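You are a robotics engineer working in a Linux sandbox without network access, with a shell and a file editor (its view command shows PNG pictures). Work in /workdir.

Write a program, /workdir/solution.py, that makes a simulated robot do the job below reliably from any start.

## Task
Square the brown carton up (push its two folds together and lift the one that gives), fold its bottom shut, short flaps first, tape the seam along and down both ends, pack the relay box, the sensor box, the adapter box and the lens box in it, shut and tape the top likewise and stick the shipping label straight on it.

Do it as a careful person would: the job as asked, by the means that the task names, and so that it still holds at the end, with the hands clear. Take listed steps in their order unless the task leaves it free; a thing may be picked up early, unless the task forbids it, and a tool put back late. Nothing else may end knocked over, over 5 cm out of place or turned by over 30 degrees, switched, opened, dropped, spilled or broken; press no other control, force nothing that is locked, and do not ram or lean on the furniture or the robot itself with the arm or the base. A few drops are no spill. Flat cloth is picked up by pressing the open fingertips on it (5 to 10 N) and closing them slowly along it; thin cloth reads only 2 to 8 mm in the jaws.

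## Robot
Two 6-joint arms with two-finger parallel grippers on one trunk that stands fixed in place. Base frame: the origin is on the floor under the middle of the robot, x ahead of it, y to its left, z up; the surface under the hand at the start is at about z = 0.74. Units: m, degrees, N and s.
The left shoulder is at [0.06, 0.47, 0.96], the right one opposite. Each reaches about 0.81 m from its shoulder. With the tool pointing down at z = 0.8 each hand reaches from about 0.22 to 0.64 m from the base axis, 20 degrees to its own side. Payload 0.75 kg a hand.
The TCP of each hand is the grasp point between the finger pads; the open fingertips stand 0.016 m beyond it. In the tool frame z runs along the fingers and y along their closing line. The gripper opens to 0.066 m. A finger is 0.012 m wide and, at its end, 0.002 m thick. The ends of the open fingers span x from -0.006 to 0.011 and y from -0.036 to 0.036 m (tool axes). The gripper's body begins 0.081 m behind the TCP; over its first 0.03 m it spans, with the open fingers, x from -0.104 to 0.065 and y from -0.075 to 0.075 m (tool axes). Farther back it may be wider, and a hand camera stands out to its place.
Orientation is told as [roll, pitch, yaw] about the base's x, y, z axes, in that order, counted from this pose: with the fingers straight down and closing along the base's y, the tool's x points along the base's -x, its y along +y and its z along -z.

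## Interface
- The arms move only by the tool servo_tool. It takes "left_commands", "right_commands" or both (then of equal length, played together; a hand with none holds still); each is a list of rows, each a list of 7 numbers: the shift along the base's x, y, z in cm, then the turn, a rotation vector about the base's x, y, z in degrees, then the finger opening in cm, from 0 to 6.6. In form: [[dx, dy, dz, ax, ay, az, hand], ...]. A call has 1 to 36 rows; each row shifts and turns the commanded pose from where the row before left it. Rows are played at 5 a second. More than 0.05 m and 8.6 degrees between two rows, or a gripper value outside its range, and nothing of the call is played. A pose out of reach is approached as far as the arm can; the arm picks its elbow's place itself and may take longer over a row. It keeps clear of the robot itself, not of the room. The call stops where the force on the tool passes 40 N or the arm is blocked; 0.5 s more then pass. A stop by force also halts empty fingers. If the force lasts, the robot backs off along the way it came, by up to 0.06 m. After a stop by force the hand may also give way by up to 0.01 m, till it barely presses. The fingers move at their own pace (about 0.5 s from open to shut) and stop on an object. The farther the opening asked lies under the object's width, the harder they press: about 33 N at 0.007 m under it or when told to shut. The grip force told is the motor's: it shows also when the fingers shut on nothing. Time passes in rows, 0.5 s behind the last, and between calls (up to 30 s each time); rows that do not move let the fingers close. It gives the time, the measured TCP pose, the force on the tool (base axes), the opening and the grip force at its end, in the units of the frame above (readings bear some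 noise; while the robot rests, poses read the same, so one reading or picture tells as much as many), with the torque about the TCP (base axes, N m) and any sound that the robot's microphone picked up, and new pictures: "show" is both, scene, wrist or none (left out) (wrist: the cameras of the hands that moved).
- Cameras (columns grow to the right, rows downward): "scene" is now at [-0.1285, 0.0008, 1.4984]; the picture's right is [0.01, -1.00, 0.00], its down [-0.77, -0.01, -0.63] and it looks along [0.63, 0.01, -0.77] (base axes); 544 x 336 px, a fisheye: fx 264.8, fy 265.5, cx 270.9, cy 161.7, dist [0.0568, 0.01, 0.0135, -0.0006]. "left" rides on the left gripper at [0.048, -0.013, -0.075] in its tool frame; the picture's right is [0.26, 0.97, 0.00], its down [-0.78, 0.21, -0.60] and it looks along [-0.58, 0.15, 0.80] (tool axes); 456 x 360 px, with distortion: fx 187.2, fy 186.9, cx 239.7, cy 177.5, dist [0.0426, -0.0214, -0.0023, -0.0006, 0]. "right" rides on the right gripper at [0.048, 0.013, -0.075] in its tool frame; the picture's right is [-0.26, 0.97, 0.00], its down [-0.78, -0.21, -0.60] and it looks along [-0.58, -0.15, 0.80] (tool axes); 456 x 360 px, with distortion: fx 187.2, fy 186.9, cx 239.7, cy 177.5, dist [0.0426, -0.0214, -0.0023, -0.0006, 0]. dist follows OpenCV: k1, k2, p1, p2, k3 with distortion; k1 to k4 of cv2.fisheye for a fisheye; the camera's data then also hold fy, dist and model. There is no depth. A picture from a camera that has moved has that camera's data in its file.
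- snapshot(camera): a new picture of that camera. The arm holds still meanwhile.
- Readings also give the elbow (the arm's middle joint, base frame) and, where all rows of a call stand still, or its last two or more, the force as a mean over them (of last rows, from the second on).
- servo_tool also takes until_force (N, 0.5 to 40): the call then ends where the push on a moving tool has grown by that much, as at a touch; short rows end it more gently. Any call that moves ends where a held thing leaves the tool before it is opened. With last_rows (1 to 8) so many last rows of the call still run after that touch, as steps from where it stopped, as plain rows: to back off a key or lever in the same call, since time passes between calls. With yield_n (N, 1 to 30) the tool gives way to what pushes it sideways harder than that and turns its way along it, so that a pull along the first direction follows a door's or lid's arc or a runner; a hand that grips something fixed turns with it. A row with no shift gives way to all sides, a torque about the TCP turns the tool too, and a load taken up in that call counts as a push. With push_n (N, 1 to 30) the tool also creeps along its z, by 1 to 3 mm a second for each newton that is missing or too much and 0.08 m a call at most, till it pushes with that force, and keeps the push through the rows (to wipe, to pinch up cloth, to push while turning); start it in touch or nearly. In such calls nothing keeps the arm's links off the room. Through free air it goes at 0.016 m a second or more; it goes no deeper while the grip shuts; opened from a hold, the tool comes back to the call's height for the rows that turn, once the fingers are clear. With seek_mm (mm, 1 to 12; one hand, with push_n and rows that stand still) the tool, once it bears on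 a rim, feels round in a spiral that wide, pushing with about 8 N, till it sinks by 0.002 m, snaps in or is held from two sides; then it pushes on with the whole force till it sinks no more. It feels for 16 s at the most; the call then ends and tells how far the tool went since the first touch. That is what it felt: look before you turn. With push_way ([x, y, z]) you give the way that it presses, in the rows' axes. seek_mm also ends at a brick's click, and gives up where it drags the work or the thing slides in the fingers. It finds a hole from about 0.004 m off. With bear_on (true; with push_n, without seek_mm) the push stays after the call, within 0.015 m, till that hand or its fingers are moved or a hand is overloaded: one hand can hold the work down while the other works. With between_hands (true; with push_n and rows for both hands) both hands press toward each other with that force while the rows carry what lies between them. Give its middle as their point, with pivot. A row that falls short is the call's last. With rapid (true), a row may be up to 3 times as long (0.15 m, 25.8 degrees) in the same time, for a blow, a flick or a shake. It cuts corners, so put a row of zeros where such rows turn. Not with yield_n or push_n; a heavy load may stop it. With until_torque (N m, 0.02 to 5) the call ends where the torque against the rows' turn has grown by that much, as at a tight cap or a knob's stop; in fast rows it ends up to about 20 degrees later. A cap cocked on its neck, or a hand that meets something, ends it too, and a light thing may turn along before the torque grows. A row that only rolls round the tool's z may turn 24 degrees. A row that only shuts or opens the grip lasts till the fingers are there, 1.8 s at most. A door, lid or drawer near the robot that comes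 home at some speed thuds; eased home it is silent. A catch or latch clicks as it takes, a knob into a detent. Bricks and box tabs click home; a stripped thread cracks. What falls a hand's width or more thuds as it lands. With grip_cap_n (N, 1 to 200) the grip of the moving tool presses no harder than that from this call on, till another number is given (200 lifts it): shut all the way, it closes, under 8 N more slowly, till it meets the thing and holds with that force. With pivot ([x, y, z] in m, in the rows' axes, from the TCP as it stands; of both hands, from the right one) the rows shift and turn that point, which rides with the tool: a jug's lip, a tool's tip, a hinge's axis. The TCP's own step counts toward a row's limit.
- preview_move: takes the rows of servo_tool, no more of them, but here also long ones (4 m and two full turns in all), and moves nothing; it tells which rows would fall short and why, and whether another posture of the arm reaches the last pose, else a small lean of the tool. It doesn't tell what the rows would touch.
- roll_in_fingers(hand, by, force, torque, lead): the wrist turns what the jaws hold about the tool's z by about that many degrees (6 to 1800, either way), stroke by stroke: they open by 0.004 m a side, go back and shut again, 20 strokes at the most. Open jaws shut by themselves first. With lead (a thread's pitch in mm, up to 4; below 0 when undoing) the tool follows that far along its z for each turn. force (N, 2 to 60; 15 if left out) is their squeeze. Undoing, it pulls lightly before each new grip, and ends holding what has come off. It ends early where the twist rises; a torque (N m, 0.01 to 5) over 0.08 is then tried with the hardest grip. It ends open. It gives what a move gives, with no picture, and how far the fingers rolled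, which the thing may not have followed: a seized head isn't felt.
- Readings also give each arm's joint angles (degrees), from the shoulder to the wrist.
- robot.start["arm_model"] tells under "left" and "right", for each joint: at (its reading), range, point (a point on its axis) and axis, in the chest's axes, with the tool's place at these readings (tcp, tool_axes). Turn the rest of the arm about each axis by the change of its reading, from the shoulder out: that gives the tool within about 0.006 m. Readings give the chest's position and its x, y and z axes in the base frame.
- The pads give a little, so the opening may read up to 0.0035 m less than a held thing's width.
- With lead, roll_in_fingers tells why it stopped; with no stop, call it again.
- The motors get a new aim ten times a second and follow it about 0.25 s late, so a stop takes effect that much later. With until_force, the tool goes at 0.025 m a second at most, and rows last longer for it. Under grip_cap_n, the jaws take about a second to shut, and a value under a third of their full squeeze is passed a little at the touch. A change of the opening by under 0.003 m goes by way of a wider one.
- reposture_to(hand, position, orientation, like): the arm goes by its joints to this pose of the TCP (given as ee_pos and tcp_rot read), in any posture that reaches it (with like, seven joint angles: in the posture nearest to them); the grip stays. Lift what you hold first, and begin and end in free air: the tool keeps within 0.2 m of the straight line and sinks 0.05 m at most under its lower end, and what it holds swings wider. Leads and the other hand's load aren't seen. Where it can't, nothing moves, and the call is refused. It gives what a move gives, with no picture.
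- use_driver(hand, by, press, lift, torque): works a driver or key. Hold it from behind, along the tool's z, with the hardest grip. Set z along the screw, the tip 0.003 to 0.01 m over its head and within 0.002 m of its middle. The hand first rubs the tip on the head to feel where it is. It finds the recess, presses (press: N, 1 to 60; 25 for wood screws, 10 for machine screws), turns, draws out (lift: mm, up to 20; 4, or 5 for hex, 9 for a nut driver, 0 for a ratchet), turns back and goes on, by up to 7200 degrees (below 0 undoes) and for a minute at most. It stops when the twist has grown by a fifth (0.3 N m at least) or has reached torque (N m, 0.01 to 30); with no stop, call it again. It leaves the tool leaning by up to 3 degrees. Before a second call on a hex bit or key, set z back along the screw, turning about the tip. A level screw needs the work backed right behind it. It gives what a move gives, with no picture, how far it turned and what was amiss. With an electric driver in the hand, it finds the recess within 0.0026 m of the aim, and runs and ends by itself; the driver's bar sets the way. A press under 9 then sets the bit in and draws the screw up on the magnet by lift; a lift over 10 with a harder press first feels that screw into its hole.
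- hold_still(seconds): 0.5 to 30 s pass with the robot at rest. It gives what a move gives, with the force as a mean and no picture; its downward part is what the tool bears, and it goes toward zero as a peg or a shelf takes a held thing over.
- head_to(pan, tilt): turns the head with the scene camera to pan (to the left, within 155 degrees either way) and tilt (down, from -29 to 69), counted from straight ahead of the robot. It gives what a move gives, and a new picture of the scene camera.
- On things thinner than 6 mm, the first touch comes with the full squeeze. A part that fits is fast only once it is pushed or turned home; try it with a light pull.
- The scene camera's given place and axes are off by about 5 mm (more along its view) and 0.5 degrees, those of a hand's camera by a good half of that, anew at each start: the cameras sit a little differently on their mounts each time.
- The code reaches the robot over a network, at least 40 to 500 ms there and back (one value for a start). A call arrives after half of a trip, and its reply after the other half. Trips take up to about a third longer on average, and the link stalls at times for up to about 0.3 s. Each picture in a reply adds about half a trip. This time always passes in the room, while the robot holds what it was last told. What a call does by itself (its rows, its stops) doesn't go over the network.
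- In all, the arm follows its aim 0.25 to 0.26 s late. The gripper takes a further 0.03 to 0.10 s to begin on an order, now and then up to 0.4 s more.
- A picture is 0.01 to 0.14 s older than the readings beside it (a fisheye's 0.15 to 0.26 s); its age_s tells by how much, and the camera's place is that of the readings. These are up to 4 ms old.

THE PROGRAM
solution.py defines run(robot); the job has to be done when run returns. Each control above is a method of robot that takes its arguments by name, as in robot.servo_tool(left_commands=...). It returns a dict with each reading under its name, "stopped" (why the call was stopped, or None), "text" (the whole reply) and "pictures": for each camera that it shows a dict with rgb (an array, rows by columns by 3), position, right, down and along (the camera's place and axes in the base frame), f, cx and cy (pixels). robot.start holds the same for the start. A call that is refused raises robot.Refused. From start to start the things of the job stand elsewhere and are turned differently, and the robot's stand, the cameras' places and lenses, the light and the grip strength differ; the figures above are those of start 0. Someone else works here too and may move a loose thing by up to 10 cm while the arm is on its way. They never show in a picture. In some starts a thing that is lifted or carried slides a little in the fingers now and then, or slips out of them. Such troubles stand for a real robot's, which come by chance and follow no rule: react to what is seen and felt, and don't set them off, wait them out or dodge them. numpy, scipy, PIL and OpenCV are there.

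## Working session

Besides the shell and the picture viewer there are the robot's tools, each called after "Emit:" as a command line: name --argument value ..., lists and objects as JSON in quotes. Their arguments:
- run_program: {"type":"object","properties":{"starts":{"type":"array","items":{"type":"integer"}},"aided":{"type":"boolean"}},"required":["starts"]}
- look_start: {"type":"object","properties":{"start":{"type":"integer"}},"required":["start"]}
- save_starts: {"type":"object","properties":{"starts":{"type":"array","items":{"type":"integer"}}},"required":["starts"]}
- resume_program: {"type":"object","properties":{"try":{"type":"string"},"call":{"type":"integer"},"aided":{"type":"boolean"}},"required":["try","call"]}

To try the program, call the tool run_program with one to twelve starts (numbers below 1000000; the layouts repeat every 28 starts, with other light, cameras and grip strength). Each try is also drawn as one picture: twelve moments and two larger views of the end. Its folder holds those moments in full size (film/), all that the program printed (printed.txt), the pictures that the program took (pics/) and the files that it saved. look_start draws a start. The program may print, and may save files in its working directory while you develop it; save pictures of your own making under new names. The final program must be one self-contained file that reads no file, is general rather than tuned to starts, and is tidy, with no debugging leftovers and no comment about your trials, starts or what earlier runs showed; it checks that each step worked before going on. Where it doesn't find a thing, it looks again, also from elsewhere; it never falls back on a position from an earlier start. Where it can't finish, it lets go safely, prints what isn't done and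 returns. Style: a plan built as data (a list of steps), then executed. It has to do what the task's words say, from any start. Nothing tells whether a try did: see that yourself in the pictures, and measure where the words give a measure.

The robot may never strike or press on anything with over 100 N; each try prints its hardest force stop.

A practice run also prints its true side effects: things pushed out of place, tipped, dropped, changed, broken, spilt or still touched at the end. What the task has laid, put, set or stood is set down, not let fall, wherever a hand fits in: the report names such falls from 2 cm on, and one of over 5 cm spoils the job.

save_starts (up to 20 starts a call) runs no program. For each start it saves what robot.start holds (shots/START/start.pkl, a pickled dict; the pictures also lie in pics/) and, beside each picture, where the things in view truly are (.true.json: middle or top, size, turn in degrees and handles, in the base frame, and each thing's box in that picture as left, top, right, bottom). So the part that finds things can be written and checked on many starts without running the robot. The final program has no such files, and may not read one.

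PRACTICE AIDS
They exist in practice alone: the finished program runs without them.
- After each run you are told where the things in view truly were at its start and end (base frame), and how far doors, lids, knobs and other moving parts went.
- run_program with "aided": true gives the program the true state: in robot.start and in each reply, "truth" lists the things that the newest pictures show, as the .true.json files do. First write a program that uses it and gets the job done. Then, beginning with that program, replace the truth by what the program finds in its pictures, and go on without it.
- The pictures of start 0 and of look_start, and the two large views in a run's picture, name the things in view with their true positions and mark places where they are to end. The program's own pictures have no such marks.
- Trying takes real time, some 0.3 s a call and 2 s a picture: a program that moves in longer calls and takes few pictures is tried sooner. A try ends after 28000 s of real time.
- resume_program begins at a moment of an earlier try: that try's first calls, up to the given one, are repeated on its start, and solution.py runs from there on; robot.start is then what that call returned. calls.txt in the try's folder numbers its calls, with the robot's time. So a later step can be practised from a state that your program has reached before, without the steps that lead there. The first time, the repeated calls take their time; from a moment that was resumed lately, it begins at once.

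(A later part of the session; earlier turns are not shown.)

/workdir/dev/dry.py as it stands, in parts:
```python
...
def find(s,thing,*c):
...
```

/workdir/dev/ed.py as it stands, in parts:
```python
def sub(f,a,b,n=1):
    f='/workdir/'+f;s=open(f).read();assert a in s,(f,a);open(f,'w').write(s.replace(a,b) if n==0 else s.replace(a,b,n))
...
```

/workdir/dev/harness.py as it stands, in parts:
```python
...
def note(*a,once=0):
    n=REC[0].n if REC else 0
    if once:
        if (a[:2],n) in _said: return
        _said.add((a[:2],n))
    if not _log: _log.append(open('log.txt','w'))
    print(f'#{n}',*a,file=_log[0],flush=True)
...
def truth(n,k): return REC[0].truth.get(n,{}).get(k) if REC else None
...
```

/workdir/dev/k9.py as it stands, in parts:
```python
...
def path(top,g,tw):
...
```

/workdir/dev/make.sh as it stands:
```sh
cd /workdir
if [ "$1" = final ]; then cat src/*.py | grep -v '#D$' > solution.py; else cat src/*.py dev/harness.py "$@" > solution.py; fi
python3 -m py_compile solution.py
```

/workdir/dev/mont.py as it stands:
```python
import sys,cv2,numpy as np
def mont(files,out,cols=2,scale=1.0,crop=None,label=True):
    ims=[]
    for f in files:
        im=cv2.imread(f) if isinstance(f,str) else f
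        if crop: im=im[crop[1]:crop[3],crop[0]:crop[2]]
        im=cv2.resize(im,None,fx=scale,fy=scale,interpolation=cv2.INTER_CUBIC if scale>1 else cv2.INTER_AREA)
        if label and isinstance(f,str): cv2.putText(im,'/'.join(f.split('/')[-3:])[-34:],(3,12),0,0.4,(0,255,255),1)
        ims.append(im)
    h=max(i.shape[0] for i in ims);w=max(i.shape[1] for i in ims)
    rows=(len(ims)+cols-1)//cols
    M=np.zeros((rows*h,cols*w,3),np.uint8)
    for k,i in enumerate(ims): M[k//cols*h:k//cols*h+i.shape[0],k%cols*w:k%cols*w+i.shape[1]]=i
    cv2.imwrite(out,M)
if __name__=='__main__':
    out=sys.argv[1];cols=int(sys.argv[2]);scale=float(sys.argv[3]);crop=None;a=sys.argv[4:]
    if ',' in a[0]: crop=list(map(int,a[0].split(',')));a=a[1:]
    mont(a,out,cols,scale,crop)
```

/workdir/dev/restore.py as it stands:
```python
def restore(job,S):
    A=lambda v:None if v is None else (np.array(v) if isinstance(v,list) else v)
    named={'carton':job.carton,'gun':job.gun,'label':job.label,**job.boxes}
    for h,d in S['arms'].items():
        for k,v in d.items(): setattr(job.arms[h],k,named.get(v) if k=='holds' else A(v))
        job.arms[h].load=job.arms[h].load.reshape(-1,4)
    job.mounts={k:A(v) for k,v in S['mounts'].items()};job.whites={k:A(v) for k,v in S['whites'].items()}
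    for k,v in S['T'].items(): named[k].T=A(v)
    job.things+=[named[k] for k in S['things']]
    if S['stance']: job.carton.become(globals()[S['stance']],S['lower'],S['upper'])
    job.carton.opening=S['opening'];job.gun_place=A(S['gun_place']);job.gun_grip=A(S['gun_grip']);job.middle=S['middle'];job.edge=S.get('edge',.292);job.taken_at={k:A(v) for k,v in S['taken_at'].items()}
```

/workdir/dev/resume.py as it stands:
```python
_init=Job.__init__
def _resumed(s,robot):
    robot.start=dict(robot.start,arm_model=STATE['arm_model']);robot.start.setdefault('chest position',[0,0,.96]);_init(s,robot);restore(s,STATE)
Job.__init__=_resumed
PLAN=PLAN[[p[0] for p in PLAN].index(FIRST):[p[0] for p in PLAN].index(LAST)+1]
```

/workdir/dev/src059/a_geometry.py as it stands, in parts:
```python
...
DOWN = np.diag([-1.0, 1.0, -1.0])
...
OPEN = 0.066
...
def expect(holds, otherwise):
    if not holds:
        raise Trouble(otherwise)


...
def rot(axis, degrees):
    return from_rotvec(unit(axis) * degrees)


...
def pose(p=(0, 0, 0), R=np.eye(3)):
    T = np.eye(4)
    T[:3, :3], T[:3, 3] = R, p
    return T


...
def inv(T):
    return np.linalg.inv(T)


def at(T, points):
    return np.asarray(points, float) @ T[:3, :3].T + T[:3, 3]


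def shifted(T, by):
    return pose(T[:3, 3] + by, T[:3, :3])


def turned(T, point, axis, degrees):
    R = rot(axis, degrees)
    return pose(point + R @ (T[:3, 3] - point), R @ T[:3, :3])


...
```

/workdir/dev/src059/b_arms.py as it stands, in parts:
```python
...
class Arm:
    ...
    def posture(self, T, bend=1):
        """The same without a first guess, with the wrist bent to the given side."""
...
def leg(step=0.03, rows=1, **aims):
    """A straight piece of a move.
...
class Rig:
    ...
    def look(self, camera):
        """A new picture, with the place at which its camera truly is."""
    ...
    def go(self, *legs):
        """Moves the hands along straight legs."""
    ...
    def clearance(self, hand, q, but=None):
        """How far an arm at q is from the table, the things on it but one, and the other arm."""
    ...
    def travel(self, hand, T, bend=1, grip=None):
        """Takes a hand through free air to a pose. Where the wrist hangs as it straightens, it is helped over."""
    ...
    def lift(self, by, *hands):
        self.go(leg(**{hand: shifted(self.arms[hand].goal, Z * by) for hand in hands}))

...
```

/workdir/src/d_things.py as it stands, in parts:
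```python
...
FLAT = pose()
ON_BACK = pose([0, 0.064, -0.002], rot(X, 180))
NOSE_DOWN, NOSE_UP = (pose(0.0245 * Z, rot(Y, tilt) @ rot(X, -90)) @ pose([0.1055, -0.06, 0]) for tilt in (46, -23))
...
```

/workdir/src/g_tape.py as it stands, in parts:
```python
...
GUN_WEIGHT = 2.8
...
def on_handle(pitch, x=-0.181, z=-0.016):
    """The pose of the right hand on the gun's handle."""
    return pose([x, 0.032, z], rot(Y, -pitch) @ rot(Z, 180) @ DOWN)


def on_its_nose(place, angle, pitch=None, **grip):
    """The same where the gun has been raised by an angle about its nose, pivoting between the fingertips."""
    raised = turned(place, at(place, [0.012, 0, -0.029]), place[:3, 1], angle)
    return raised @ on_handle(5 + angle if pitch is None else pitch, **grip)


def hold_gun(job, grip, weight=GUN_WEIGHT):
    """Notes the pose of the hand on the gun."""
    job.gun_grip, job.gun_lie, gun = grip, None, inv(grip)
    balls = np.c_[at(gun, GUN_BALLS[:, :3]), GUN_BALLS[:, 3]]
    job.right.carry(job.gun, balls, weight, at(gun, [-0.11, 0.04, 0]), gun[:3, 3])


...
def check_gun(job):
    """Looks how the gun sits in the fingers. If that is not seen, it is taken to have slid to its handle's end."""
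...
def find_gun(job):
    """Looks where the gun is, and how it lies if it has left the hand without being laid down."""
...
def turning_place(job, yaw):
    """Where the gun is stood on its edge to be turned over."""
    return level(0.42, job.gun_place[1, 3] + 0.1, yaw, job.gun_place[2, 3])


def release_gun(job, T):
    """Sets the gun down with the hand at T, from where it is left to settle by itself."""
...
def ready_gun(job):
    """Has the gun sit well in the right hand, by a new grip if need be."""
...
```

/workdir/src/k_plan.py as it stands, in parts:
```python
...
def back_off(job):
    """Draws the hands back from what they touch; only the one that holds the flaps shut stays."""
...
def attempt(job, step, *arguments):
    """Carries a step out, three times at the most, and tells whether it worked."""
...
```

```bash
cd /workdir; diff dev/src059/g_tape.py src/g_tape.py
```

```text
35c35
<     """Looks how the gun sits in the fingers."""
---
>     """Looks how the gun sits in the fingers. If that is not seen, it is taken to have slid to its handle's end."""
38a39
>     shares = (0, 1) if near(usual, job.gun_grip, 0.04, 180) else (0, 0.3, 0.5, 0.75, 1)
40c41
<             for grip in (usual, job.gun_grip)]
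---
>             for grip in (between(usual, job.gun_grip, share) for share in shares)]
42a44
>     hold_gun(job, inv(best.T) @ job.right.now if best.quality > 0.4 else on_handle(60, -0.278, -0.008))
44d45
<     hold_gun(job, inv(best.T) @ job.right.now)
51c52
<     gun.spread, gun.behind = ([0.02, 0.02, 0, 0, 15, 10, 0, 0], None) if lie is ON_EDGE else (on_table(), "light")
---
>     gun.spread, gun.behind = (on_table(), "light") if lie[2, 2] ** 2 > 0.5 else ([0.02, 0.02, 0, 0, 8, 10, 0, 0], None)
60c61
<         for T, lie in itertools.product(centres, (FLAT, ON_BACK, ON_EDGE)):
---
>         for T, lie in itertools.product(centres, (FLAT, ON_BACK, NOSE_DOWN, NOSE_UP)):
72a74,79
> def within_roll(arm, T):
>     """The gun's pose, turned about its handle as far as it takes for the wrist to come round to it."""
>     places = [turned(T, at(T, on_handle(0)[:3, 3]), Z, angle) for angle in range(0, -16, -3)]
>     return next((U for U in places if max(arm.posture(on_its_nose(U, angle))[1] for angle in (0, 47)) < 0.001), T)
> 
> 
74a82,84
>     def hover(T):
>         job.travel("right", shifted(on_its_nose(within_roll(arm, T), 0), 0.055 * Z), grip=0.045)
> 
76c86
<     place = job.approach(job.gun, lambda T: job.travel("right", shifted(on_its_nose(T, 0), 0.055 * Z), grip=0.045))
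---
>     place = within_roll(arm, job.approach(job.gun, hover))
93,95c103,109
< def stand_gun_on_edge(job):
<     """Stands a gun that is held from its wrong side on its edge, where it can be taken from the right one."""
<     T = level(0.38, -0.3, 90, job.gun_place[2, 3]) @ ON_EDGE @ job.gun_grip
---
> def turning_place(job, yaw):
>     """Where the gun is stood on its edge to be turned over."""
>     return level(0.42, job.gun_place[1, 3] + 0.1, yaw, job.gun_place[2, 3])
> 
> 
> def release_gun(job, T):
>     """Sets the gun down with the hand at T, from where it is left to settle by itself."""
97c111,112
<     job.go(leg(right=shifted(T, 0.02 * Z)), leg(0.006, right=T))
---
>     with contextlib.suppress(Stopped):
>         job.go(leg(right=shifted(T, 0.02 * Z)), leg(0.006, right=T))
99,100c114
<     job.go(leg(rows=4, right_grip=OPEN), leg(0.02, right=T @ pose(-0.07 * Z)))
< 
---
>     job.go(leg(rows=4, right_grip=OPEN), leg(0.02, right=T @ pose(-0.07 * Z)), leg(right=shifted(T, 0.16 * Z)))
102,104d115
< def grip_standing_gun(job):
<     def hand(T, back):
<         return T @ ON_EDGE @ on_handle(46) @ pose(-back * Z)
106,109c117,135
<     place = job.approach(job.gun, lambda T: job.travel("right", hand(T, 0.08), grip=OPEN), "scene", "right")
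<     job.go(leg(right=hand(place, 0.06)), leg(0.015, right=hand(place, 0)), leg(rows=5, right_grip=0))
<     hold_gun(job, on_handle(46))
<     job.lift(0.1, "right")
---
> def tip_gun_over(job):
>     """Takes a gun that stands on its edge by the handle, from above, and lays it over on its proper side."""
>     arm, lie, place = job.right, job.gun_lie, turning_place(job, 10)
>     tipped = turned(place, at(place, [0, -0.027, -0.029]), place[:3, 0], 62)
> 
>     def grasp(T):
>         grasps = [pose(at(lie, [-0.195, 0.042, 0]), rot(Z, turn) @ DOWN) for turn in (0, 180)]
>         return min(grasps, key=lambda G: arm.posture(T @ G)[1] + arm.posture(tipped @ G)[1])
> 
>     def hover(T):
>         job.travel("right", within_reach(arm, shifted(T @ grasp(T), 0.11 * Z)), grip=OPEN)
> 
>     T = job.approach(job.gun, hover, "scene", "right")
>     job.go(leg(right=shifted(T @ grasp(T), 0.06 * Z)), leg(0.015, right=T @ grasp(T)), leg(rows=5, right_grip=0))
>     note("  tip grip", arm.gap)  #D
>     expect(abs(arm.gap - 0.03) < 0.006, "the tape gun's handle was missed")
>     hold_gun(job, inv(lie) @ grasp(T))
>     job.lift(0.08, "right")
>     release_gun(job, tipped @ grasp(T))
112a139
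>     """Takes the gun up; one that has fallen on its back or on its edge is first turned over."""
117c144,147
<         stand_gun_on_edge(job)
---
>         release_gun(job, turning_place(job, 22) @ NOSE_DOWN @ job.gun_grip)
>         find_gun(job)
>     if job.gun_lie is NOSE_DOWN or job.gun_lie is NOSE_UP:
>         tip_gun_over(job)
119,120c149,150
<     expect(job.gun_lie is not ON_BACK, "the tape gun lies on its back")
<     (raise_gun if job.gun_lie is FLAT else grip_standing_gun)(job)
---
>     expect(job.gun_lie is FLAT, "the tape gun does not lie on its proper side")
>     raise_gun(job)
267c297
<     goal = level(*place, carton.top[2, 3])
---
>     goal = job.place(*place, carton.top[2, 3])
290c320
<     carton.T = level(*place[:2], place[2] - 3 - 90 * (quarter - 1))
---
>     carton.T = job.place(*place[:2], place[2] - 3 - 90 * (quarter - 1))
```

```bash
cd /workdir; cat > dev/gun_exp.py <<'EOF'
def experiment(job):
    def T_(): 
        job.look('scene');t=REC[0].truth.get('red tape gun');note('  TRUTH',t and {k:t[k] for k in t if k in('centre','yaw','tilt','size','turn')})
    def rec(tag):
        for _ in range(3):
            try: ready_gun(job);note('RECOVERED',tag,time.strftime('%X'));return True
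            except Trouble as e:
                note('TROUBLE',tag,e)
                with contextlib.suppress(Trouble): back_off(job)
    def stand(tilt):
        L=pose(0.0245 * Z, rot(Y, tilt) @ rot(X, -90)) @ pose([0.1055, -0.06, 0])
        release_gun(job,turning_place(job,90)@L@job.gun_grip);job.gun_lie=None
    if not rec('plain'): return
    note('B nose down');stand(46);T_()
    if not rec('nose down'): return
    note('C nose up');stand(0);T_()
    if not rec('nose up'): return
    note('D on back');stand(46);find_gun(job);note('lie',[job.gun_lie is L for L in (FLAT,ON_BACK,NOSE_DOWN,NOSE_UP)])
    if job.gun_lie is NOSE_DOWN or job.gun_lie is NOSE_UP:
        lie=job.gun_lie;place=turning_place(job,20);arm=job.right
        tipped=turned(place,at(place,[0,0.027,-0.029]),place[:3,0],-62)
        gs=[pose(at(lie, [-0.195, 0.042, 0]), rot(Z, turn) @ DOWN) for turn in (0, 180)]
        T=job.gun.T
        opts=[]
        for yaw in (20,60,100,140,180,200):
            pl=turning_place(job,yaw);tp=turned(pl,at(pl,[0,0.027,-0.029]),pl[:3,0],-62)
            for G in gs: opts.append((round(arm.posture(T@G)[1]+arm.posture(tp@G)[1],3),-job.clearance('right',arm.posture(tp@G)[0],job.gun),yaw,tp,G))
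        note([(o[0],round(o[1],3),o[2]) for o in opts])
        _,_,yaw,tp,G=min(opts,key=lambda o:o[:2])
        job.travel('right',shifted(T@G,.11*Z),grip=OPEN);job.go(leg(right=shifted(T@G,.06*Z)),leg(.015,right=T@G),leg(rows=5,right_grip=0))
        hold_gun(job,inv(lie)@G);job.lift(.08,'right');release_gun(job,tp@G);job.gun_lie=None;T_()
    if not rec('back'): return
    note('E put back');attempt(job,put_gun_back)
    note('A handle end')
    place=job.find(job.gun);x=-.275
    job.travel('right',shifted(on_its_nose(place,0,x=x),.055*Z),grip=.045)
    job.go(leg(.02,right=on_its_nose(place,0,x=x)),leg(rows=4,right_grip=.019))
    hold_gun(job,on_handle(52),GUN_WEIGHT/2)
    job.go(*[leg(0.02, right=on_its_nose(place, 45 * s, 5 + 50 * s,x=x)) for s in np.linspace(0, 1, 8)[1:]],leg(rows=3, right_grip=0))
    hold_gun(job,on_handle(52));job.lift(.1,'right')
    try: check_gun(job)
    except Trouble as e: note('TROUBLE',e)
    if not rec('handle end'): return
    attempt(job,put_gun_back)
PLAN=[PLAN[4],('x',experiment)];FIRST='stand it bottom up';LAST='x'
EOF
sh dev/make.sh dev/restore.py dev/st/060_start72_71.py dev/gun_exp.py dev/resume.py; cut -c1-300 dev/st/060_start72_71.py | head -3
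```

```text
STATE={'arms': {'left': {'offset': [-1.000376871149816, -0.05797372681307089, 0.08985773650571245, 0.8822680687224776, -0.752517784677112, 1.6776836384034461], 'slip': [1.0, 1.0, 1.0, 1.0, -1.0, -1.0], 'push': [0.0, 0.0, 0.0], 'command': [[0.06665184928524716, 0.9959537486466623, -0.0602798601816229
```

Emit:
resume_program --try "060_start72" --call 71 --aided true

```text
start 72: the program ran to its end; ended at 300 s after 45 calls; force stops 0; side effects: none; picture: runs/065_start72/film.png
truly, at the start (base frame, m): relay box middle [0.465, 0.231, 0.755], turned 0.0 degrees; brown carton inside top [0.394, 0.018, 0.818], turned -118.0 degrees; sensor box middle [0.311, 0.225, 0.756], turned 22.0 degrees; adapter box middle [0.615, 0.098, 0.757], turned -100.0 degrees; lens box middle [0.632, 0.215, 0.762], turned 11.0 degrees; shipping label middle [0.65, -0.138, 0.815], turned -93.0 degrees; brown carton back bottom flap middle [0.283, -0.092, 0.751], turned to 0.0 degrees (shut 90.0, open 0.0); brown carton back wall middle [0.361, -0.135, 0.751], turned to 178.0 degrees (shut 90.0, open 0.0); brown carton front bottom flap middle [0.355, 0.039, 0.742], turned to 0.0 degrees (shut 90.0, open 0.0); brown carton left bottom flap middle [0.373, 0.064, 0.748], turned to 0.0 degrees (shut 90.0, open 0.0); brown carton left wall middle [0.447, 0.024, 0.748], turned to 2.0 degrees (shut 90.0, open 0.0); brown carton back top flap middle [0.44, -0.177, 0.751], turned to 0.0 degrees (shut 90.0, open 0.0); brown carton front top flap middle [0.511, -0.045, 0.742], turned to 0.0 degrees (shut 90.0, open 0.0); brown carton left top flap middle [0.522, -0.017, 0.748], turned to 0.0 degrees (shut 90.0, open 0.0); red tape gun middle [0.459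, -0.313, 0.769], turned 5.0 degrees
truly, at the end (base frame, m): brown carton middle [0.298, -0.005, 0.866], turned -90.0 degrees; relay box middle [0.465, 0.231, 0.755], turned 0.0 degrees; brown carton inside top [0.374, -0.005, 0.911], turned -90.0 degrees; sensor box middle [0.311, 0.225, 0.756], turned 22.0 degrees; adapter box middle [0.615, 0.098, 0.757], turned -100.0 degrees; lens box middle [0.632, 0.215, 0.762], turned 11.0 degrees; shipping label middle [0.65, -0.138, 0.815], turned -93.0 degrees; red tape gun middle [0.401, -0.365, 0.789], turned 80.0 degrees; brown carton left bottom flap middle [0.374, 0.107, 0.951], turned to 1.4 degrees (shut 90.0, open 0.0); brown carton front bottom flap middle [0.298, -0.005, 0.955], turned to 0.2 degrees (shut 90.0, open 0.0); brown carton back bottom flap middle [0.451, 0.008, 0.955], turned to -0.0 degrees (shut 90.0, open 0.0); brown carton left wall middle [0.374, 0.108, 0.866], turned to 94.5 degrees (shut 90.0, open 0.0); power adapter middle [0.59, -0.428, 0.756], turned -93.0 degrees; power adapter middle [0.586, -0.5, 0.756], turned -94.0 degrees; brown carton back wall middle [0.451, 0.008, 0.866], turned to 85.5 degrees (shut 90.0, open 0.0); brown carton right bottom flap middle [0.374, -0.105, 0.951], turned to -0.0 degrees (shut 90.0, open 0.0)
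truly, parts that move: brown carton back bottom flap turns from 90 (shut) to 0 (open) degrees: 0 at the start, 0 to 0 on the way, -0 at the end; brown carton back wall turns from 90 (shut) to 0 (open) degrees: 178 at the start, 63.4 to 178 on the way, 85.5 at the end; brown carton front bottom flap turns from 90 (shut) to 0 (open) degrees: 0 at the start, 0 to 0.2 on the way, 0.2 at the end; brown carton left bottom flap turns from 90 (shut) to 0 (open) degrees: 0 at the start, 0 to 2.8 on the way, 1.4 at the end; brown carton left wall turns from 90 (shut) to 0 (open) degrees: 2 at the start, 2 to 116.6 on the way, 94.5 at the end; brown carton back top flap turns from 90 (shut) to 0 (open) degrees: 0 at the start, 0 to 0.8 on the way, 0.8 at the end; brown carton front top flap turns from 90 (shut) to 0 (open) degrees: 0 at the start, 0 to 0.5 on the way, 0.4 at the end; brown carton left top flap turns from 90 (shut) to 0 (open) degrees: 0 at the start, 0 to 0 on the way, -0 at the end
The carton is packed, taped and labelled.
```

```bash
cd /workdir; cut -c1-330 runs/065_start72/log.txt; ls runs/065_start72/pics | tail -30
```

```text
#0 == stand it bottom up t=0 02:00:15
#1 resync left [ 0.124 12.439] [  19.    9.  111.   56.   57. -105.] [  32.   22.  113.   86.   49. -125.]
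#2 route right 0 -15 0.003 [0.042 0.029]
#4   see carton (386.6 -56.8 740.0 y-2.0) q0.86 n146  bb:0 bt:-0 bw:88 fb:0 lb:0 lt:0 lw:92 rb:-0 rt:0 rw:92
#9   see carton (382.3 -48.4 740.0 y-5.4) q0.84 n183 err [ 6. 14.] 1 bb:-0 bw:81 fb:0 lb:-0 lt:-0 lw:99 rb:-0 rt:-0 rw:99
#9 == x t=198 02:00:48
#10   see tape gun (619.0 -353.9 769.0 y2.4) q0.94 n97 
#10 route right 0 -30 0.001 [0.045 0.011]
#11   trim right [5.1 1.4 7.6]
#12   see tape gun (619.0 -352.3 769.0 y2.7) q0.93 n87 err [10.  5.] -0
#13   light gap 0.0218 12.4
#16   held [-185.   32.  -12.] g49 tw-0.1 q0.73 gap21.8 [10.  3. -5.]
#16 RECOVERED plain 02:01:18
#16 B nose down
#16 route right 36 -30 -0.0 [ 0.07  -0.018]
#17   trim right [-3.8  2.7 -3.6]
#20   TRUTH {'centre': [0.416, -0.369, 0.789], 'size': [0.307, 0.125, 0.058], 'yaw': 91.0, 'tilt': 90}
#22   lies [('(546.2 -266.2 769.0 y66.8)', 0.54, 47), ('(565.2 -248.7 769.0 y64.3)', 0.28, 25), ('(426.1 -326.9 769.0 y-86.7)', 0.34, 30), ('(423.8 -327.2 769.0 y91.8)', 0.74, 71), ('(547.1 -266.9 769.0 y66.5)', 0.53, 46), ('(569.3 -252.3 769.0 y63.0)', 0.28, 25), ('(431.6 -321.1 769.0 y29.1)', 0.54, 47), ('(423.8 -327.1 769.0 y
#23   see tape gun (423.8 -325.4 769.0 y91.1) q0.74 n112 
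#26   see tape gun (426.5 -331.0 769.1 y91.8) q0.64 n245 err [ -35. -105.] 1
#27   tip grip 0.0446
#27 TROUBLE nose down the tape gun's handle was missed
#31   see tape gun (422.7 -324.7 769.2 y88.0) q0.85 n127 err [-43. -96.] 0
#34   see tape gun (424.0 -327.7 768.7 y88.1) q0.61 n294 err [-41. -99.] 0
#36   tip grip 0.0456
#36 TROUBLE nose down the tape gun's handle was missed
#39   see tape gun (420.6 -324.8 768.5 y83.6) q0.89 n135 err [-50. -93.] 1
#42   see tape gun (421.4 -328.4 768.6 y84.1) q0.67 n258 err [-48. -97.] 1
#43   tip grip 0.0449
#43 TROUBLE nose down the tape gun's handle was missed
#45 END t=299 02:03:39
105_scene.json
105_scene.png
106_scene.json
106_scene.png
108_scene.json
108_scene.png
112_right.json
112_right.png
117_scene.json
117_scene.png
119_scene.json
119_scene.png
120_scene.json
120_scene.png
122_scene.json
122_scene.png
123_right.json
123_right.png
129_scene.json
129_scene.png
131_scene.json
131_scene.png
132_right.json
132_right.png
138_scene.json
138_scene.png
140_scene.json
140_scene.png
141_right.json
141_right.png
```

```bash
cd /workdir; ls runs/065_start72/film | head -30; python3 dev/mont.py view/a.png 2 1.5 runs/065_start72/pics/{119_scene,122_scene,123_right,132_right}.png; grep -n "#22 \|#2[3-7] " runs/065_start72/log.txt | cut -c300-700; cat runs/065_start72/calls.txt | sed -n 88,104p | cut -c1-160
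```

```text
00_178s.png
01_185s.png
02_195s.png
03_200s.png
04_225s.png
05_231s.png
06_239s.png
07_245s.png
08_260s.png
09_282s.png
10_287s.png
11_300s.png
0.54, 47), ('(423.8 -327.1 769.0 y91.7)', 0.73, 70)] None




88 224.9 s servo_tool
89 227.1 s servo_tool
90 230.8 s servo_tool
91 231.2 s snapshot
92 234.4 s servo_tool
93 234.8 s snapshot
94 238.8 s snapshot
95 245.0 s servo_tool
96 245.4 s snapshot
97 246.0 s snapshot
98 253.9 s servo_tool
99 255.6 s servo_tool
100 257.3 s servo_tool
101 259.3 s servo_tool
102 259.7 s snapshot
103 267.0 s servo_tool
104 267.4 s snapshot
```

View /workdir/view/a.png

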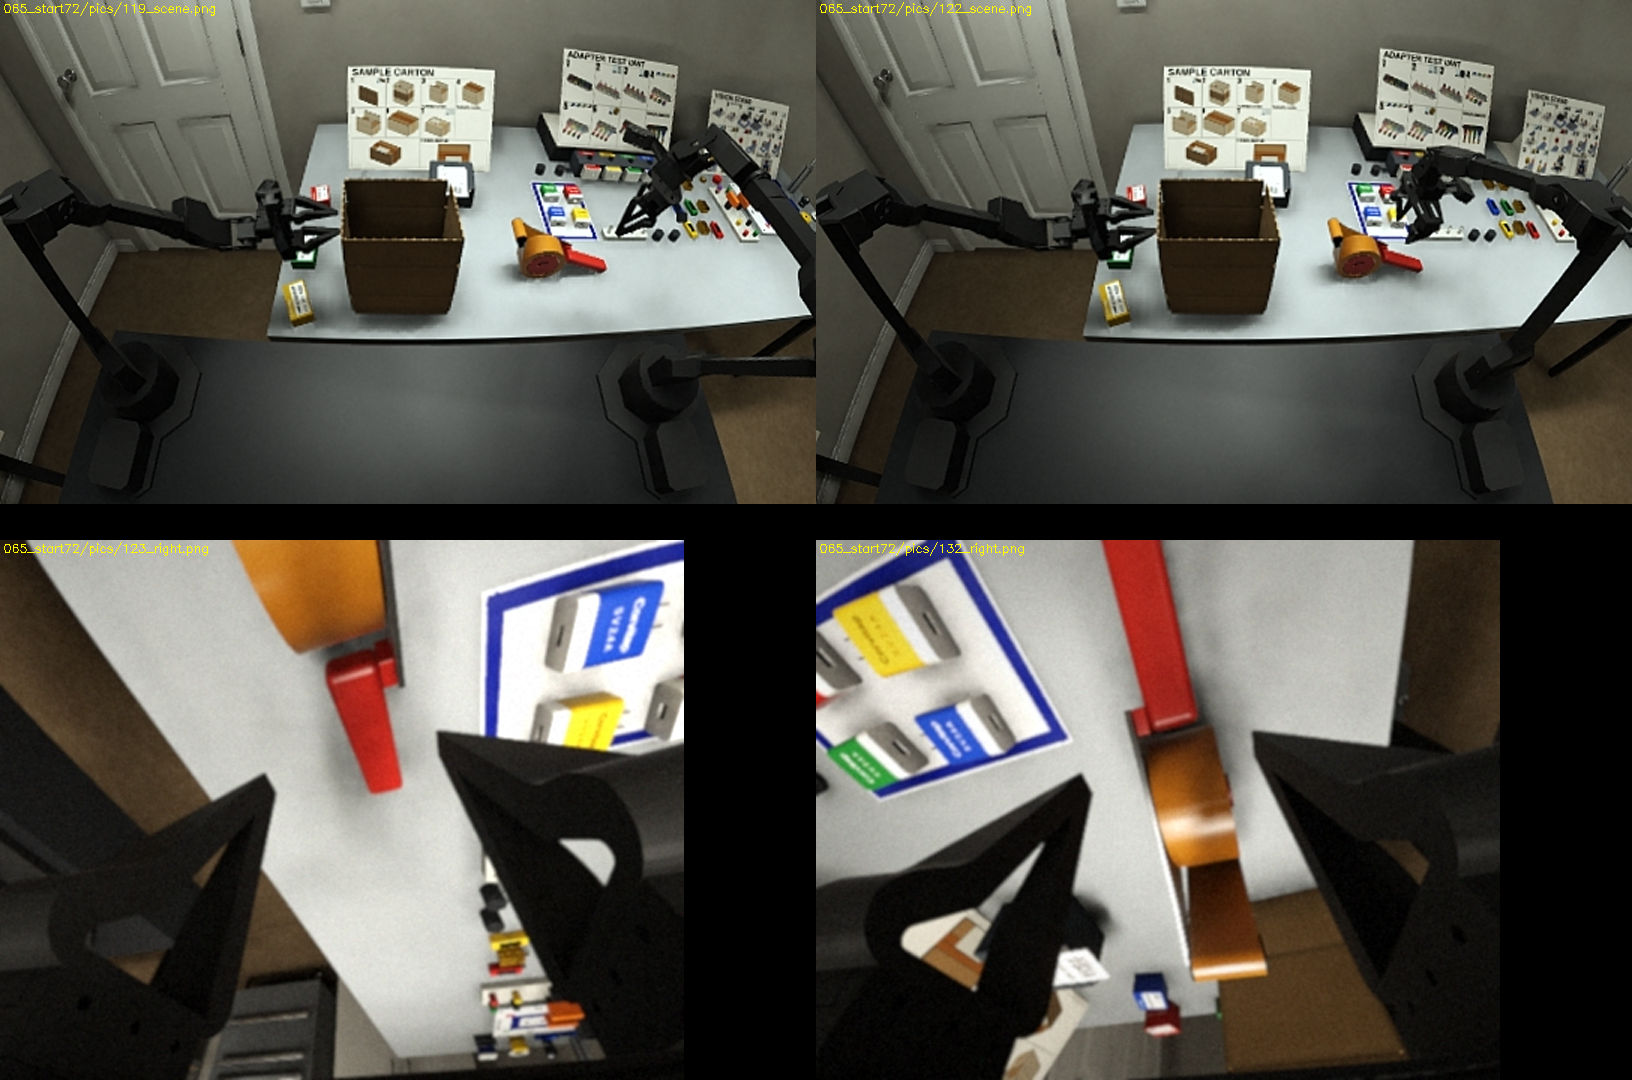

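```bash
cd /workdir; python3 - <<'EOF'
import sys;sys.path.insert(0,'dev')
from ed import *
sub('src/g_tape.py','expect(abs(arm.gap - 0.03) < 0.006, "the tape gun\'s handle was missed")','expect(0.024 < arm.gap < 0.05, "the tape gun\'s handle was missed")',1)
sub('src/g_tape.py','at(lie, [-0.195, 0.042, 0])','at(lie, [-0.195, 0.042, -0.004])',1)
EOF
sh dev/make.sh dev/restore.py dev/st/060_start72_71.py dev/gun_exp.py dev/resume.py
```

```text
(no output)
```

Emit:
resume_program --try "060_start72" --call 71 --aided true

```text
start 72: the program ran to its end; ended at 528 s after 117 calls; force stops 3, the hardest at 43 N; side effects: none; picture: runs/066_start72/film.png
truly, at the start (base frame, m): relay box middle [0.465, 0.231, 0.755], turned 0.0 degrees; brown carton inside top [0.394, 0.018, 0.818], turned -118.0 degrees; sensor box middle [0.311, 0.225, 0.756], turned 22.0 degrees; adapter box middle [0.615, 0.098, 0.757], turned -100.0 degrees; lens box middle [0.632, 0.215, 0.762], turned 11.0 degrees; shipping label middle [0.65, -0.138, 0.815], turned -93.0 degrees; brown carton back bottom flap middle [0.283, -0.092, 0.751], turned to 0.0 degrees (shut 90.0, open 0.0); brown carton back wall middle [0.361, -0.135, 0.751], turned to 178.0 degrees (shut 90.0, open 0.0); brown carton front bottom flap middle [0.355, 0.039, 0.742], turned to 0.0 degrees (shut 90.0, open 0.0); brown carton left bottom flap middle [0.373, 0.064, 0.748], turned to 0.0 degrees (shut 90.0, open 0.0); brown carton left wall middle [0.447, 0.024, 0.748], turned to 2.0 degrees (shut 90.0, open 0.0); brown carton back top flap middle [0.44, -0.177, 0.751], turned to 0.0 degrees (shut 90.0, open 0.0); brown carton front top flap middle [0.511, -0.045, 0.742], turned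 to 0.0 degrees (shut 90.0, open 0.0); brown carton left top flap middle [0.522, -0.017, 0.748], turned to 0.0 degrees (shut 90.0, open 0.0); red tape gun middle [0.459, -0.313, 0.769], turned 5.0 degrees
truly, at the end (base frame, m): brown carton middle [0.299, -0.008, 0.866], turned -86.0 degrees; relay box middle [0.465, 0.231, 0.755], turned 0.0 degrees; brown carton inside top [0.375, -0.003, 0.911], turned -86.0 degrees; sensor box middle [0.311, 0.225, 0.756], turned 22.0 degrees; adapter box middle [0.615, 0.098, 0.757], turned -100.0 degrees; lens box middle [0.632, 0.215, 0.762], turned 11.0 degrees; shipping label middle [0.65, -0.138, 0.815], turned -93.0 degrees; red tape gun middle [0.521, -0.186, 0.767], turned 163.0 degrees; label feeder middle [0.676, -0.139, 0.777], turned -93.0 degrees; brown carton right wall middle [0.381, -0.103, 0.866], turned to 95.0 degrees (shut 90.0, open 0.0); brown carton right bottom flap middle [0.381, -0.103, 0.951], turned to -0.0 degrees (shut 90.0, open 0.0); brown carton left bottom flap middle [0.368, 0.109, 0.951], turned to 1.5 degrees (shut 90.0, open 0.0); brown carton right top flap middle [0.381, -0.102, 0.782], turned to 1.0 degrees (shut 90.0, open 0.0); power adapter middle [0.59, -0.428, 0.756], turned -93.0 degrees; brown carton back wall middle [0.451, 0.015, 0.866], turned to 85.0 degrees (shut 90.0, open 0.0); brown carton back bottom flap middle [0.451, 0.015, 0.955], turned to -0.0 degrees (shut 90.0, open 0.0)
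truly, parts that move: brown carton back bottom flap turns from 90 (shut) to 0 (open) degrees: 0 at the start, 0 to 0 on the way, -0 at the end; brown carton back wall turns from 90 (shut) to 0 (open) degrees: 178 at the start, 61.5 to 178 on the way, 85 at the end; brown carton front bottom flap turns from 90 (shut) to 0 (open) degrees: 0 at the start, 0 to 0.2 on the way, 0.2 at the end; brown carton left bottom flap turns from 90 (shut) to 0 (open) degrees: 0 at the start, 0 to 2.1 on the way, 1.5 at the end; brown carton left wall turns from 90 (shut) to 0 (open) degrees: 2 at the start, 2 to 118.5 on the way, 95 at the end; brown carton back top flap turns from 90 (shut) to 0 (open) degrees: 0 at the start, 0 to 1.2 on the way, 1 at the end; brown carton front top flap turns from 90 (shut) to 0 (open) degrees: 0 at the start, 0 to 0.2 on the way, 0.2 at the end; brown carton left top flap turns from 90 (shut) to 0 (open) degrees: 0 at the start, 0 to 0 on the way, -0 at the end
The carton is packed, taped and labelled.
```

```bash
cd /workdir; cut -c1-200 runs/066_start72/log.txt
```

```text
#0 == stand it bottom up t=0 02:07:51
#1 resync left [ 0.124 12.439] [  19.    9.  111.   56.   57. -105.] [  32.   22.  113.   86.   49. -125.]
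#2 route right 0 -15 0.003 [0.042 0.029]
#4   see carton (386.6 -56.8 740.0 y-2.0) q0.86 n146  bb:0 bt:-0 bw:88 fb:0 lb:0 lt:0 lw:92 rb:-0 rt:0 rw:92
#9   see carton (380.7 -46.8 740.0 y-4.0) q0.85 n185 err [ 7. 13.] 1 bb:-0 bw:81 fb:0 lb:-0 lt:-0 lw:99 rb:-0 rt:-0 rw:99
#9 == x t=198 02:08:21
#10   see tape gun (619.0 -353.9 769.0 y2.4) q0.94 n97 
#10 route right 0 -30 0.001 [0.047 0.011]
#11   trim right [4.  1.  7.3]
#12   see tape gun (619.1 -352.2 769.0 y2.8) q0.94 n87 err [10.  5.] -0
#13   light gap 0.0218 12.4
#16   held [-184.   32.  -12.] g50 tw-0.1 q0.73 gap21.8 [11.  4. -4.]
#16 RECOVERED plain 02:08:46
#16 B nose down
#16 route right 0 -30 0.003 [ 0.068 -0.019]
#17   trim right [-2.6  2.5 -3.6]
#20   TRUTH {'centre': [0.423, -0.369, 0.789], 'size': [0.307, 0.125, 0.058], 'yaw': 95.0, 'tilt': 90}
#22   lies [('(547.8 -259.3 769.0 y70.4)', 0.49, 43), ('(547.1 -225.2 769.0 y72.9)', 0.32, 31), ('(581.5 -439.2 769.0 y-37.2)', 0.35, 20), ('(427.1 -327.0 769.0 y96.4)', 0.78, 68), ('(547.6 -259.4 769
#23   see tape gun (427.3 -326.0 769.0 y95.9) q0.78 n119 
#26   see tape gun (430.7 -331.1 769.1 y96.4) q0.65 n249 err [ -26. -108.] 1
#27   tip grip 0.0442
#33   lies [('(504.7 -221.2 769.0 y40.7)', 0.97, 101), ('(441.9 -154.9 769.0 y60.3)', 0.63, 62), ('(581.6 -439.1 769.0 y-37.3)', 0.33, 19), ('(823.0 -157.7 769.0 y136.7)', 0.25, 19), ('(504.6 -221.2 7
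#34   see tape gun (504.4 -220.9 769.0 y40.8) q0.97 n101 
#36   see tape gun (504.5 -221.3 769.0 y40.7) q0.96 n88 err [10.  4.] -0
#37   light gap 0.0221 12.7
#40   held [-180.   32.  -13.] g50 tw-0.2 q0.64 gap21.8 [10.  1. -5.]
#40 RECOVERED nose down 02:11:13
#40 C nose up
#40 route right 26 -30 0.001 [-0.01  -0.028]
#41   trim right [-4.6  0.8  1.8]
#44   TRUTH {'centre': [0.426, -0.236, 0.832], 'size': [0.307, 0.125, 0.058], 'yaw': 84.0, 'tilt': 90}
#46   lies [('(519.7 -284.5 769.0 y28.0)', 0.57, 56), ('(472.0 -214.9 769.0 y46.9)', 0.4, 36), ('(581.1 -438.9 769.0 y-37.2)', 0.37, 21), ('(405.5 -259.6 769.0 y178.0)', 0.32, 26), ('(519.6 -283.6 769
#47   see tape gun (377.0 -272.7 769.0 y48.0) q0.83 n133 
#50   see tape gun (378.5 -276.9 769.0 y48.3) q0.67 n309 err [-96. -45.] 1
#51   tip grip 0.0437
#52 route right 8 -15 0.003 [0.032 0.032]
#57   lies [('(486.6 -194.3 769.0 y52.0)', 0.82, 94), ('(482.7 -192.4 769.0 y53.0)', 0.45, 43), ('(581.4 -439.2 769.0 y-37.2)', 0.37, 21), ('(822.8 -157.7 769.0 y136.8)', 0.25, 19), ('(486.1 -193.7 76
#58   see tape gun (486.5 -194.3 769.0 y52.0) q0.82 n93 
#60   see tape gun (486.9 -194.3 769.0 y52.0) q0.82 n89 err [11.  5.] -1
#61   light gap 0.0218 12.1
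#64   held [-177.   32.  -13.] g51 tw-0.3 q0.63 gap21.8 [ 9. -0. -3.]
#64 RECOVERED nose up 02:13:55
#64 D on back
#64 route right 36 -30 -0.012 [-0.017 -0.019]
#69   lies [('(553.0 -261.6 769.0 y67.0)', 0.53, 46), ('(554.4 -225.7 769.0 y69.8)', 0.3, 29), ('(581.2 -438.9 769.0 y-37.1)', 0.37, 21), ('(429.2 -322.9 769.0 y92.5)', 0.81, 74), ('(554.3 -263.4 769.
#70   see tape gun (430.3 -322.2 769.0 y92.1) q0.81 n122 
#70 lie [False, False, False, True]
#70 [(np.float64(0.0), np.float64(0.028), 20), (np.float64(0.0), np.float64(0.028), 20), (np.float64(0.0), np.float64(0.02), 60), (np.float64(0.0), np.float64(0.025), 60), (np.float64(0.0), np.float64
#74   trim right [ 0.5 -1.8 -3.6]
#77   TRUTH {'centre': [0.488, -0.224, 0.767], 'size': [0.307, 0.125, 0.058], 'yaw': 148.0, 'tilt': 176}
#79   lies [('(548.1 -242.2 769.0 y126.7)', 0.13, 11), ('(426.3 -155.8 769.0 y147.4)', 0.31, 28), ('(581.5 -439.3 769.0 y-37.2)', 0.35, 20), ('(823.0 -157.8 769.0 y136.7)', 0.24, 19), ('(373.8 -124.6 
#80   see tape gun (380.0 -132.5 769.0 y148.6) q0.50 n46 
#82   see tape gun (379.5 -134.2 769.0 y148.6) q0.54 n38 err [-14. -26.] 1
#83   ! ['stopped in row 5 (right hand): the force on the tool passed its limit at 43 N (the readings are from after the stop); the commanded pose is now the me']
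#83 TROUBLE back stopped in row 5 (right hand): the force on the tool passed its limit at 43 N
#87   see tape gun (383.6 -134.0 769.0 y155.1) q0.44 n37 err [-10. -27.] 1
#87 look again for tape gun
#90   trim right [-4.9  0.4 -5.1]
#91   see tape gun (384.2 -128.6 769.0 y154.0) q0.48 n43 err [-11. -24.] -0
#93   see tape gun (385.8 -133.8 769.0 y154.3) q0.68 n97 err [ -9. -29.] 0
#93 route right 0 -15 0.003 [0.04  0.011]
#95   see tape gun (383.6 -133.5 769.0 y155.0) q0.50 n37 err [-10. -27.] 1
#96   ! ['stopped in row 5 (right hand): the force on the tool passed its limit at 42 N (the readings are from after the stop); the commanded pose is now the me']
#96 TROUBLE back stopped in row 5 (right hand): the force on the tool passed its limit at 42 N
#99   see tape gun (387.0 -130.2 769.0 y159.3) q0.40 n35 err [ -8. -28.] 0
#99 look again for tape gun
#100   trim left [4.5 2.1 4. ]
#103   see tape gun (387.8 -128.3 769.0 y158.9) q0.40 n34 err [ -8. -26.] -0
#105   see tape gun (389.7 -131.2 769.0 y158.9) q0.68 n97 
#105 route right 0 -15 0.003 [0.039 0.011]
#106   trim right [-5.1 -0.3 -2.3]
#107   see tape gun (387.7 -129.2 769.0 y159.1) q0.45 n34 err [ -8. -27.] 0
#107 look again for tape gun
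#108   trim left [4.4 2.  4.2]
#110   trim right [ 0.5 -2.6 -5.3]
#111   see tape gun (388.2 -127.4 769.0 y158.6) q0.38 n33 err [ -8. -26.] -0
#113   see tape gun (389.6 -131.4 769.0 y158.9) q0.72 n100 
#113 route right 0 -15 0.003 [0.036 0.011]
#115   ! ['stopped in row 5 (right hand): the force on the tool passed its limit at 40 N (the readings are from after the stop); the commanded pose is now the me']
#115 TROUBLE back stopped in row 5 (right hand): the force on the tool passed its limit at 40 N
#117 END t=528 02:17:51
```

```bash
cd /workdir; ls runs/066_start72/pics | tail -34 | tr '\n' ' '; ls runs/066_start72/film; sed -n '/^15[0-9] /p' runs/066_start72/calls.txt
```

```text
164_right.json 164_right.png 170_scene.json 170_scene.png 171_scene.json 171_scene.png 179_scene.json 179_scene.png 181_scene.json 181_scene.png 182_scene.json 182_scene.png 184_scene.json 184_scene.png 189_scene.json 189_scene.png 193_scene.json 193_scene.png 195_right.json 195_right.png 197_scene.json 197_scene.png 201_scene.json 201_scene.png 205_scene.json 205_scene.png 207_right.json 207_right.png 209_scene.json 209_scene.png 213_scene.json 213_scene.png 215_right.json 215_right.png 00_178s.png
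01_199s.png
02_226s.png
03_249s.png
04_292s.png
05_321s.png
06_364s.png
07_399s.png
08_435s.png
09_460s.png
10_488s.png
11_528s.png
150 437.9 s snapshot
151 444.5 s snapshot
152 449.5 s servo_tool
153 450.0 s snapshot
154 453.8 s servo_tool
155 455.7 s servo_tool
156 457.4 s servo_tool
157 459.3 s servo_tool
158 459.7 s snapshot
159 464.9 s servo_tool
```

```bash
cd /workdir; python3 dev/mont.py view/a.png 2 1.5 runs/066_start72/pics/{181_scene,184_scene,195_right}.png runs/066_start72/film/11_528s.png
```

```text
(no output)
```

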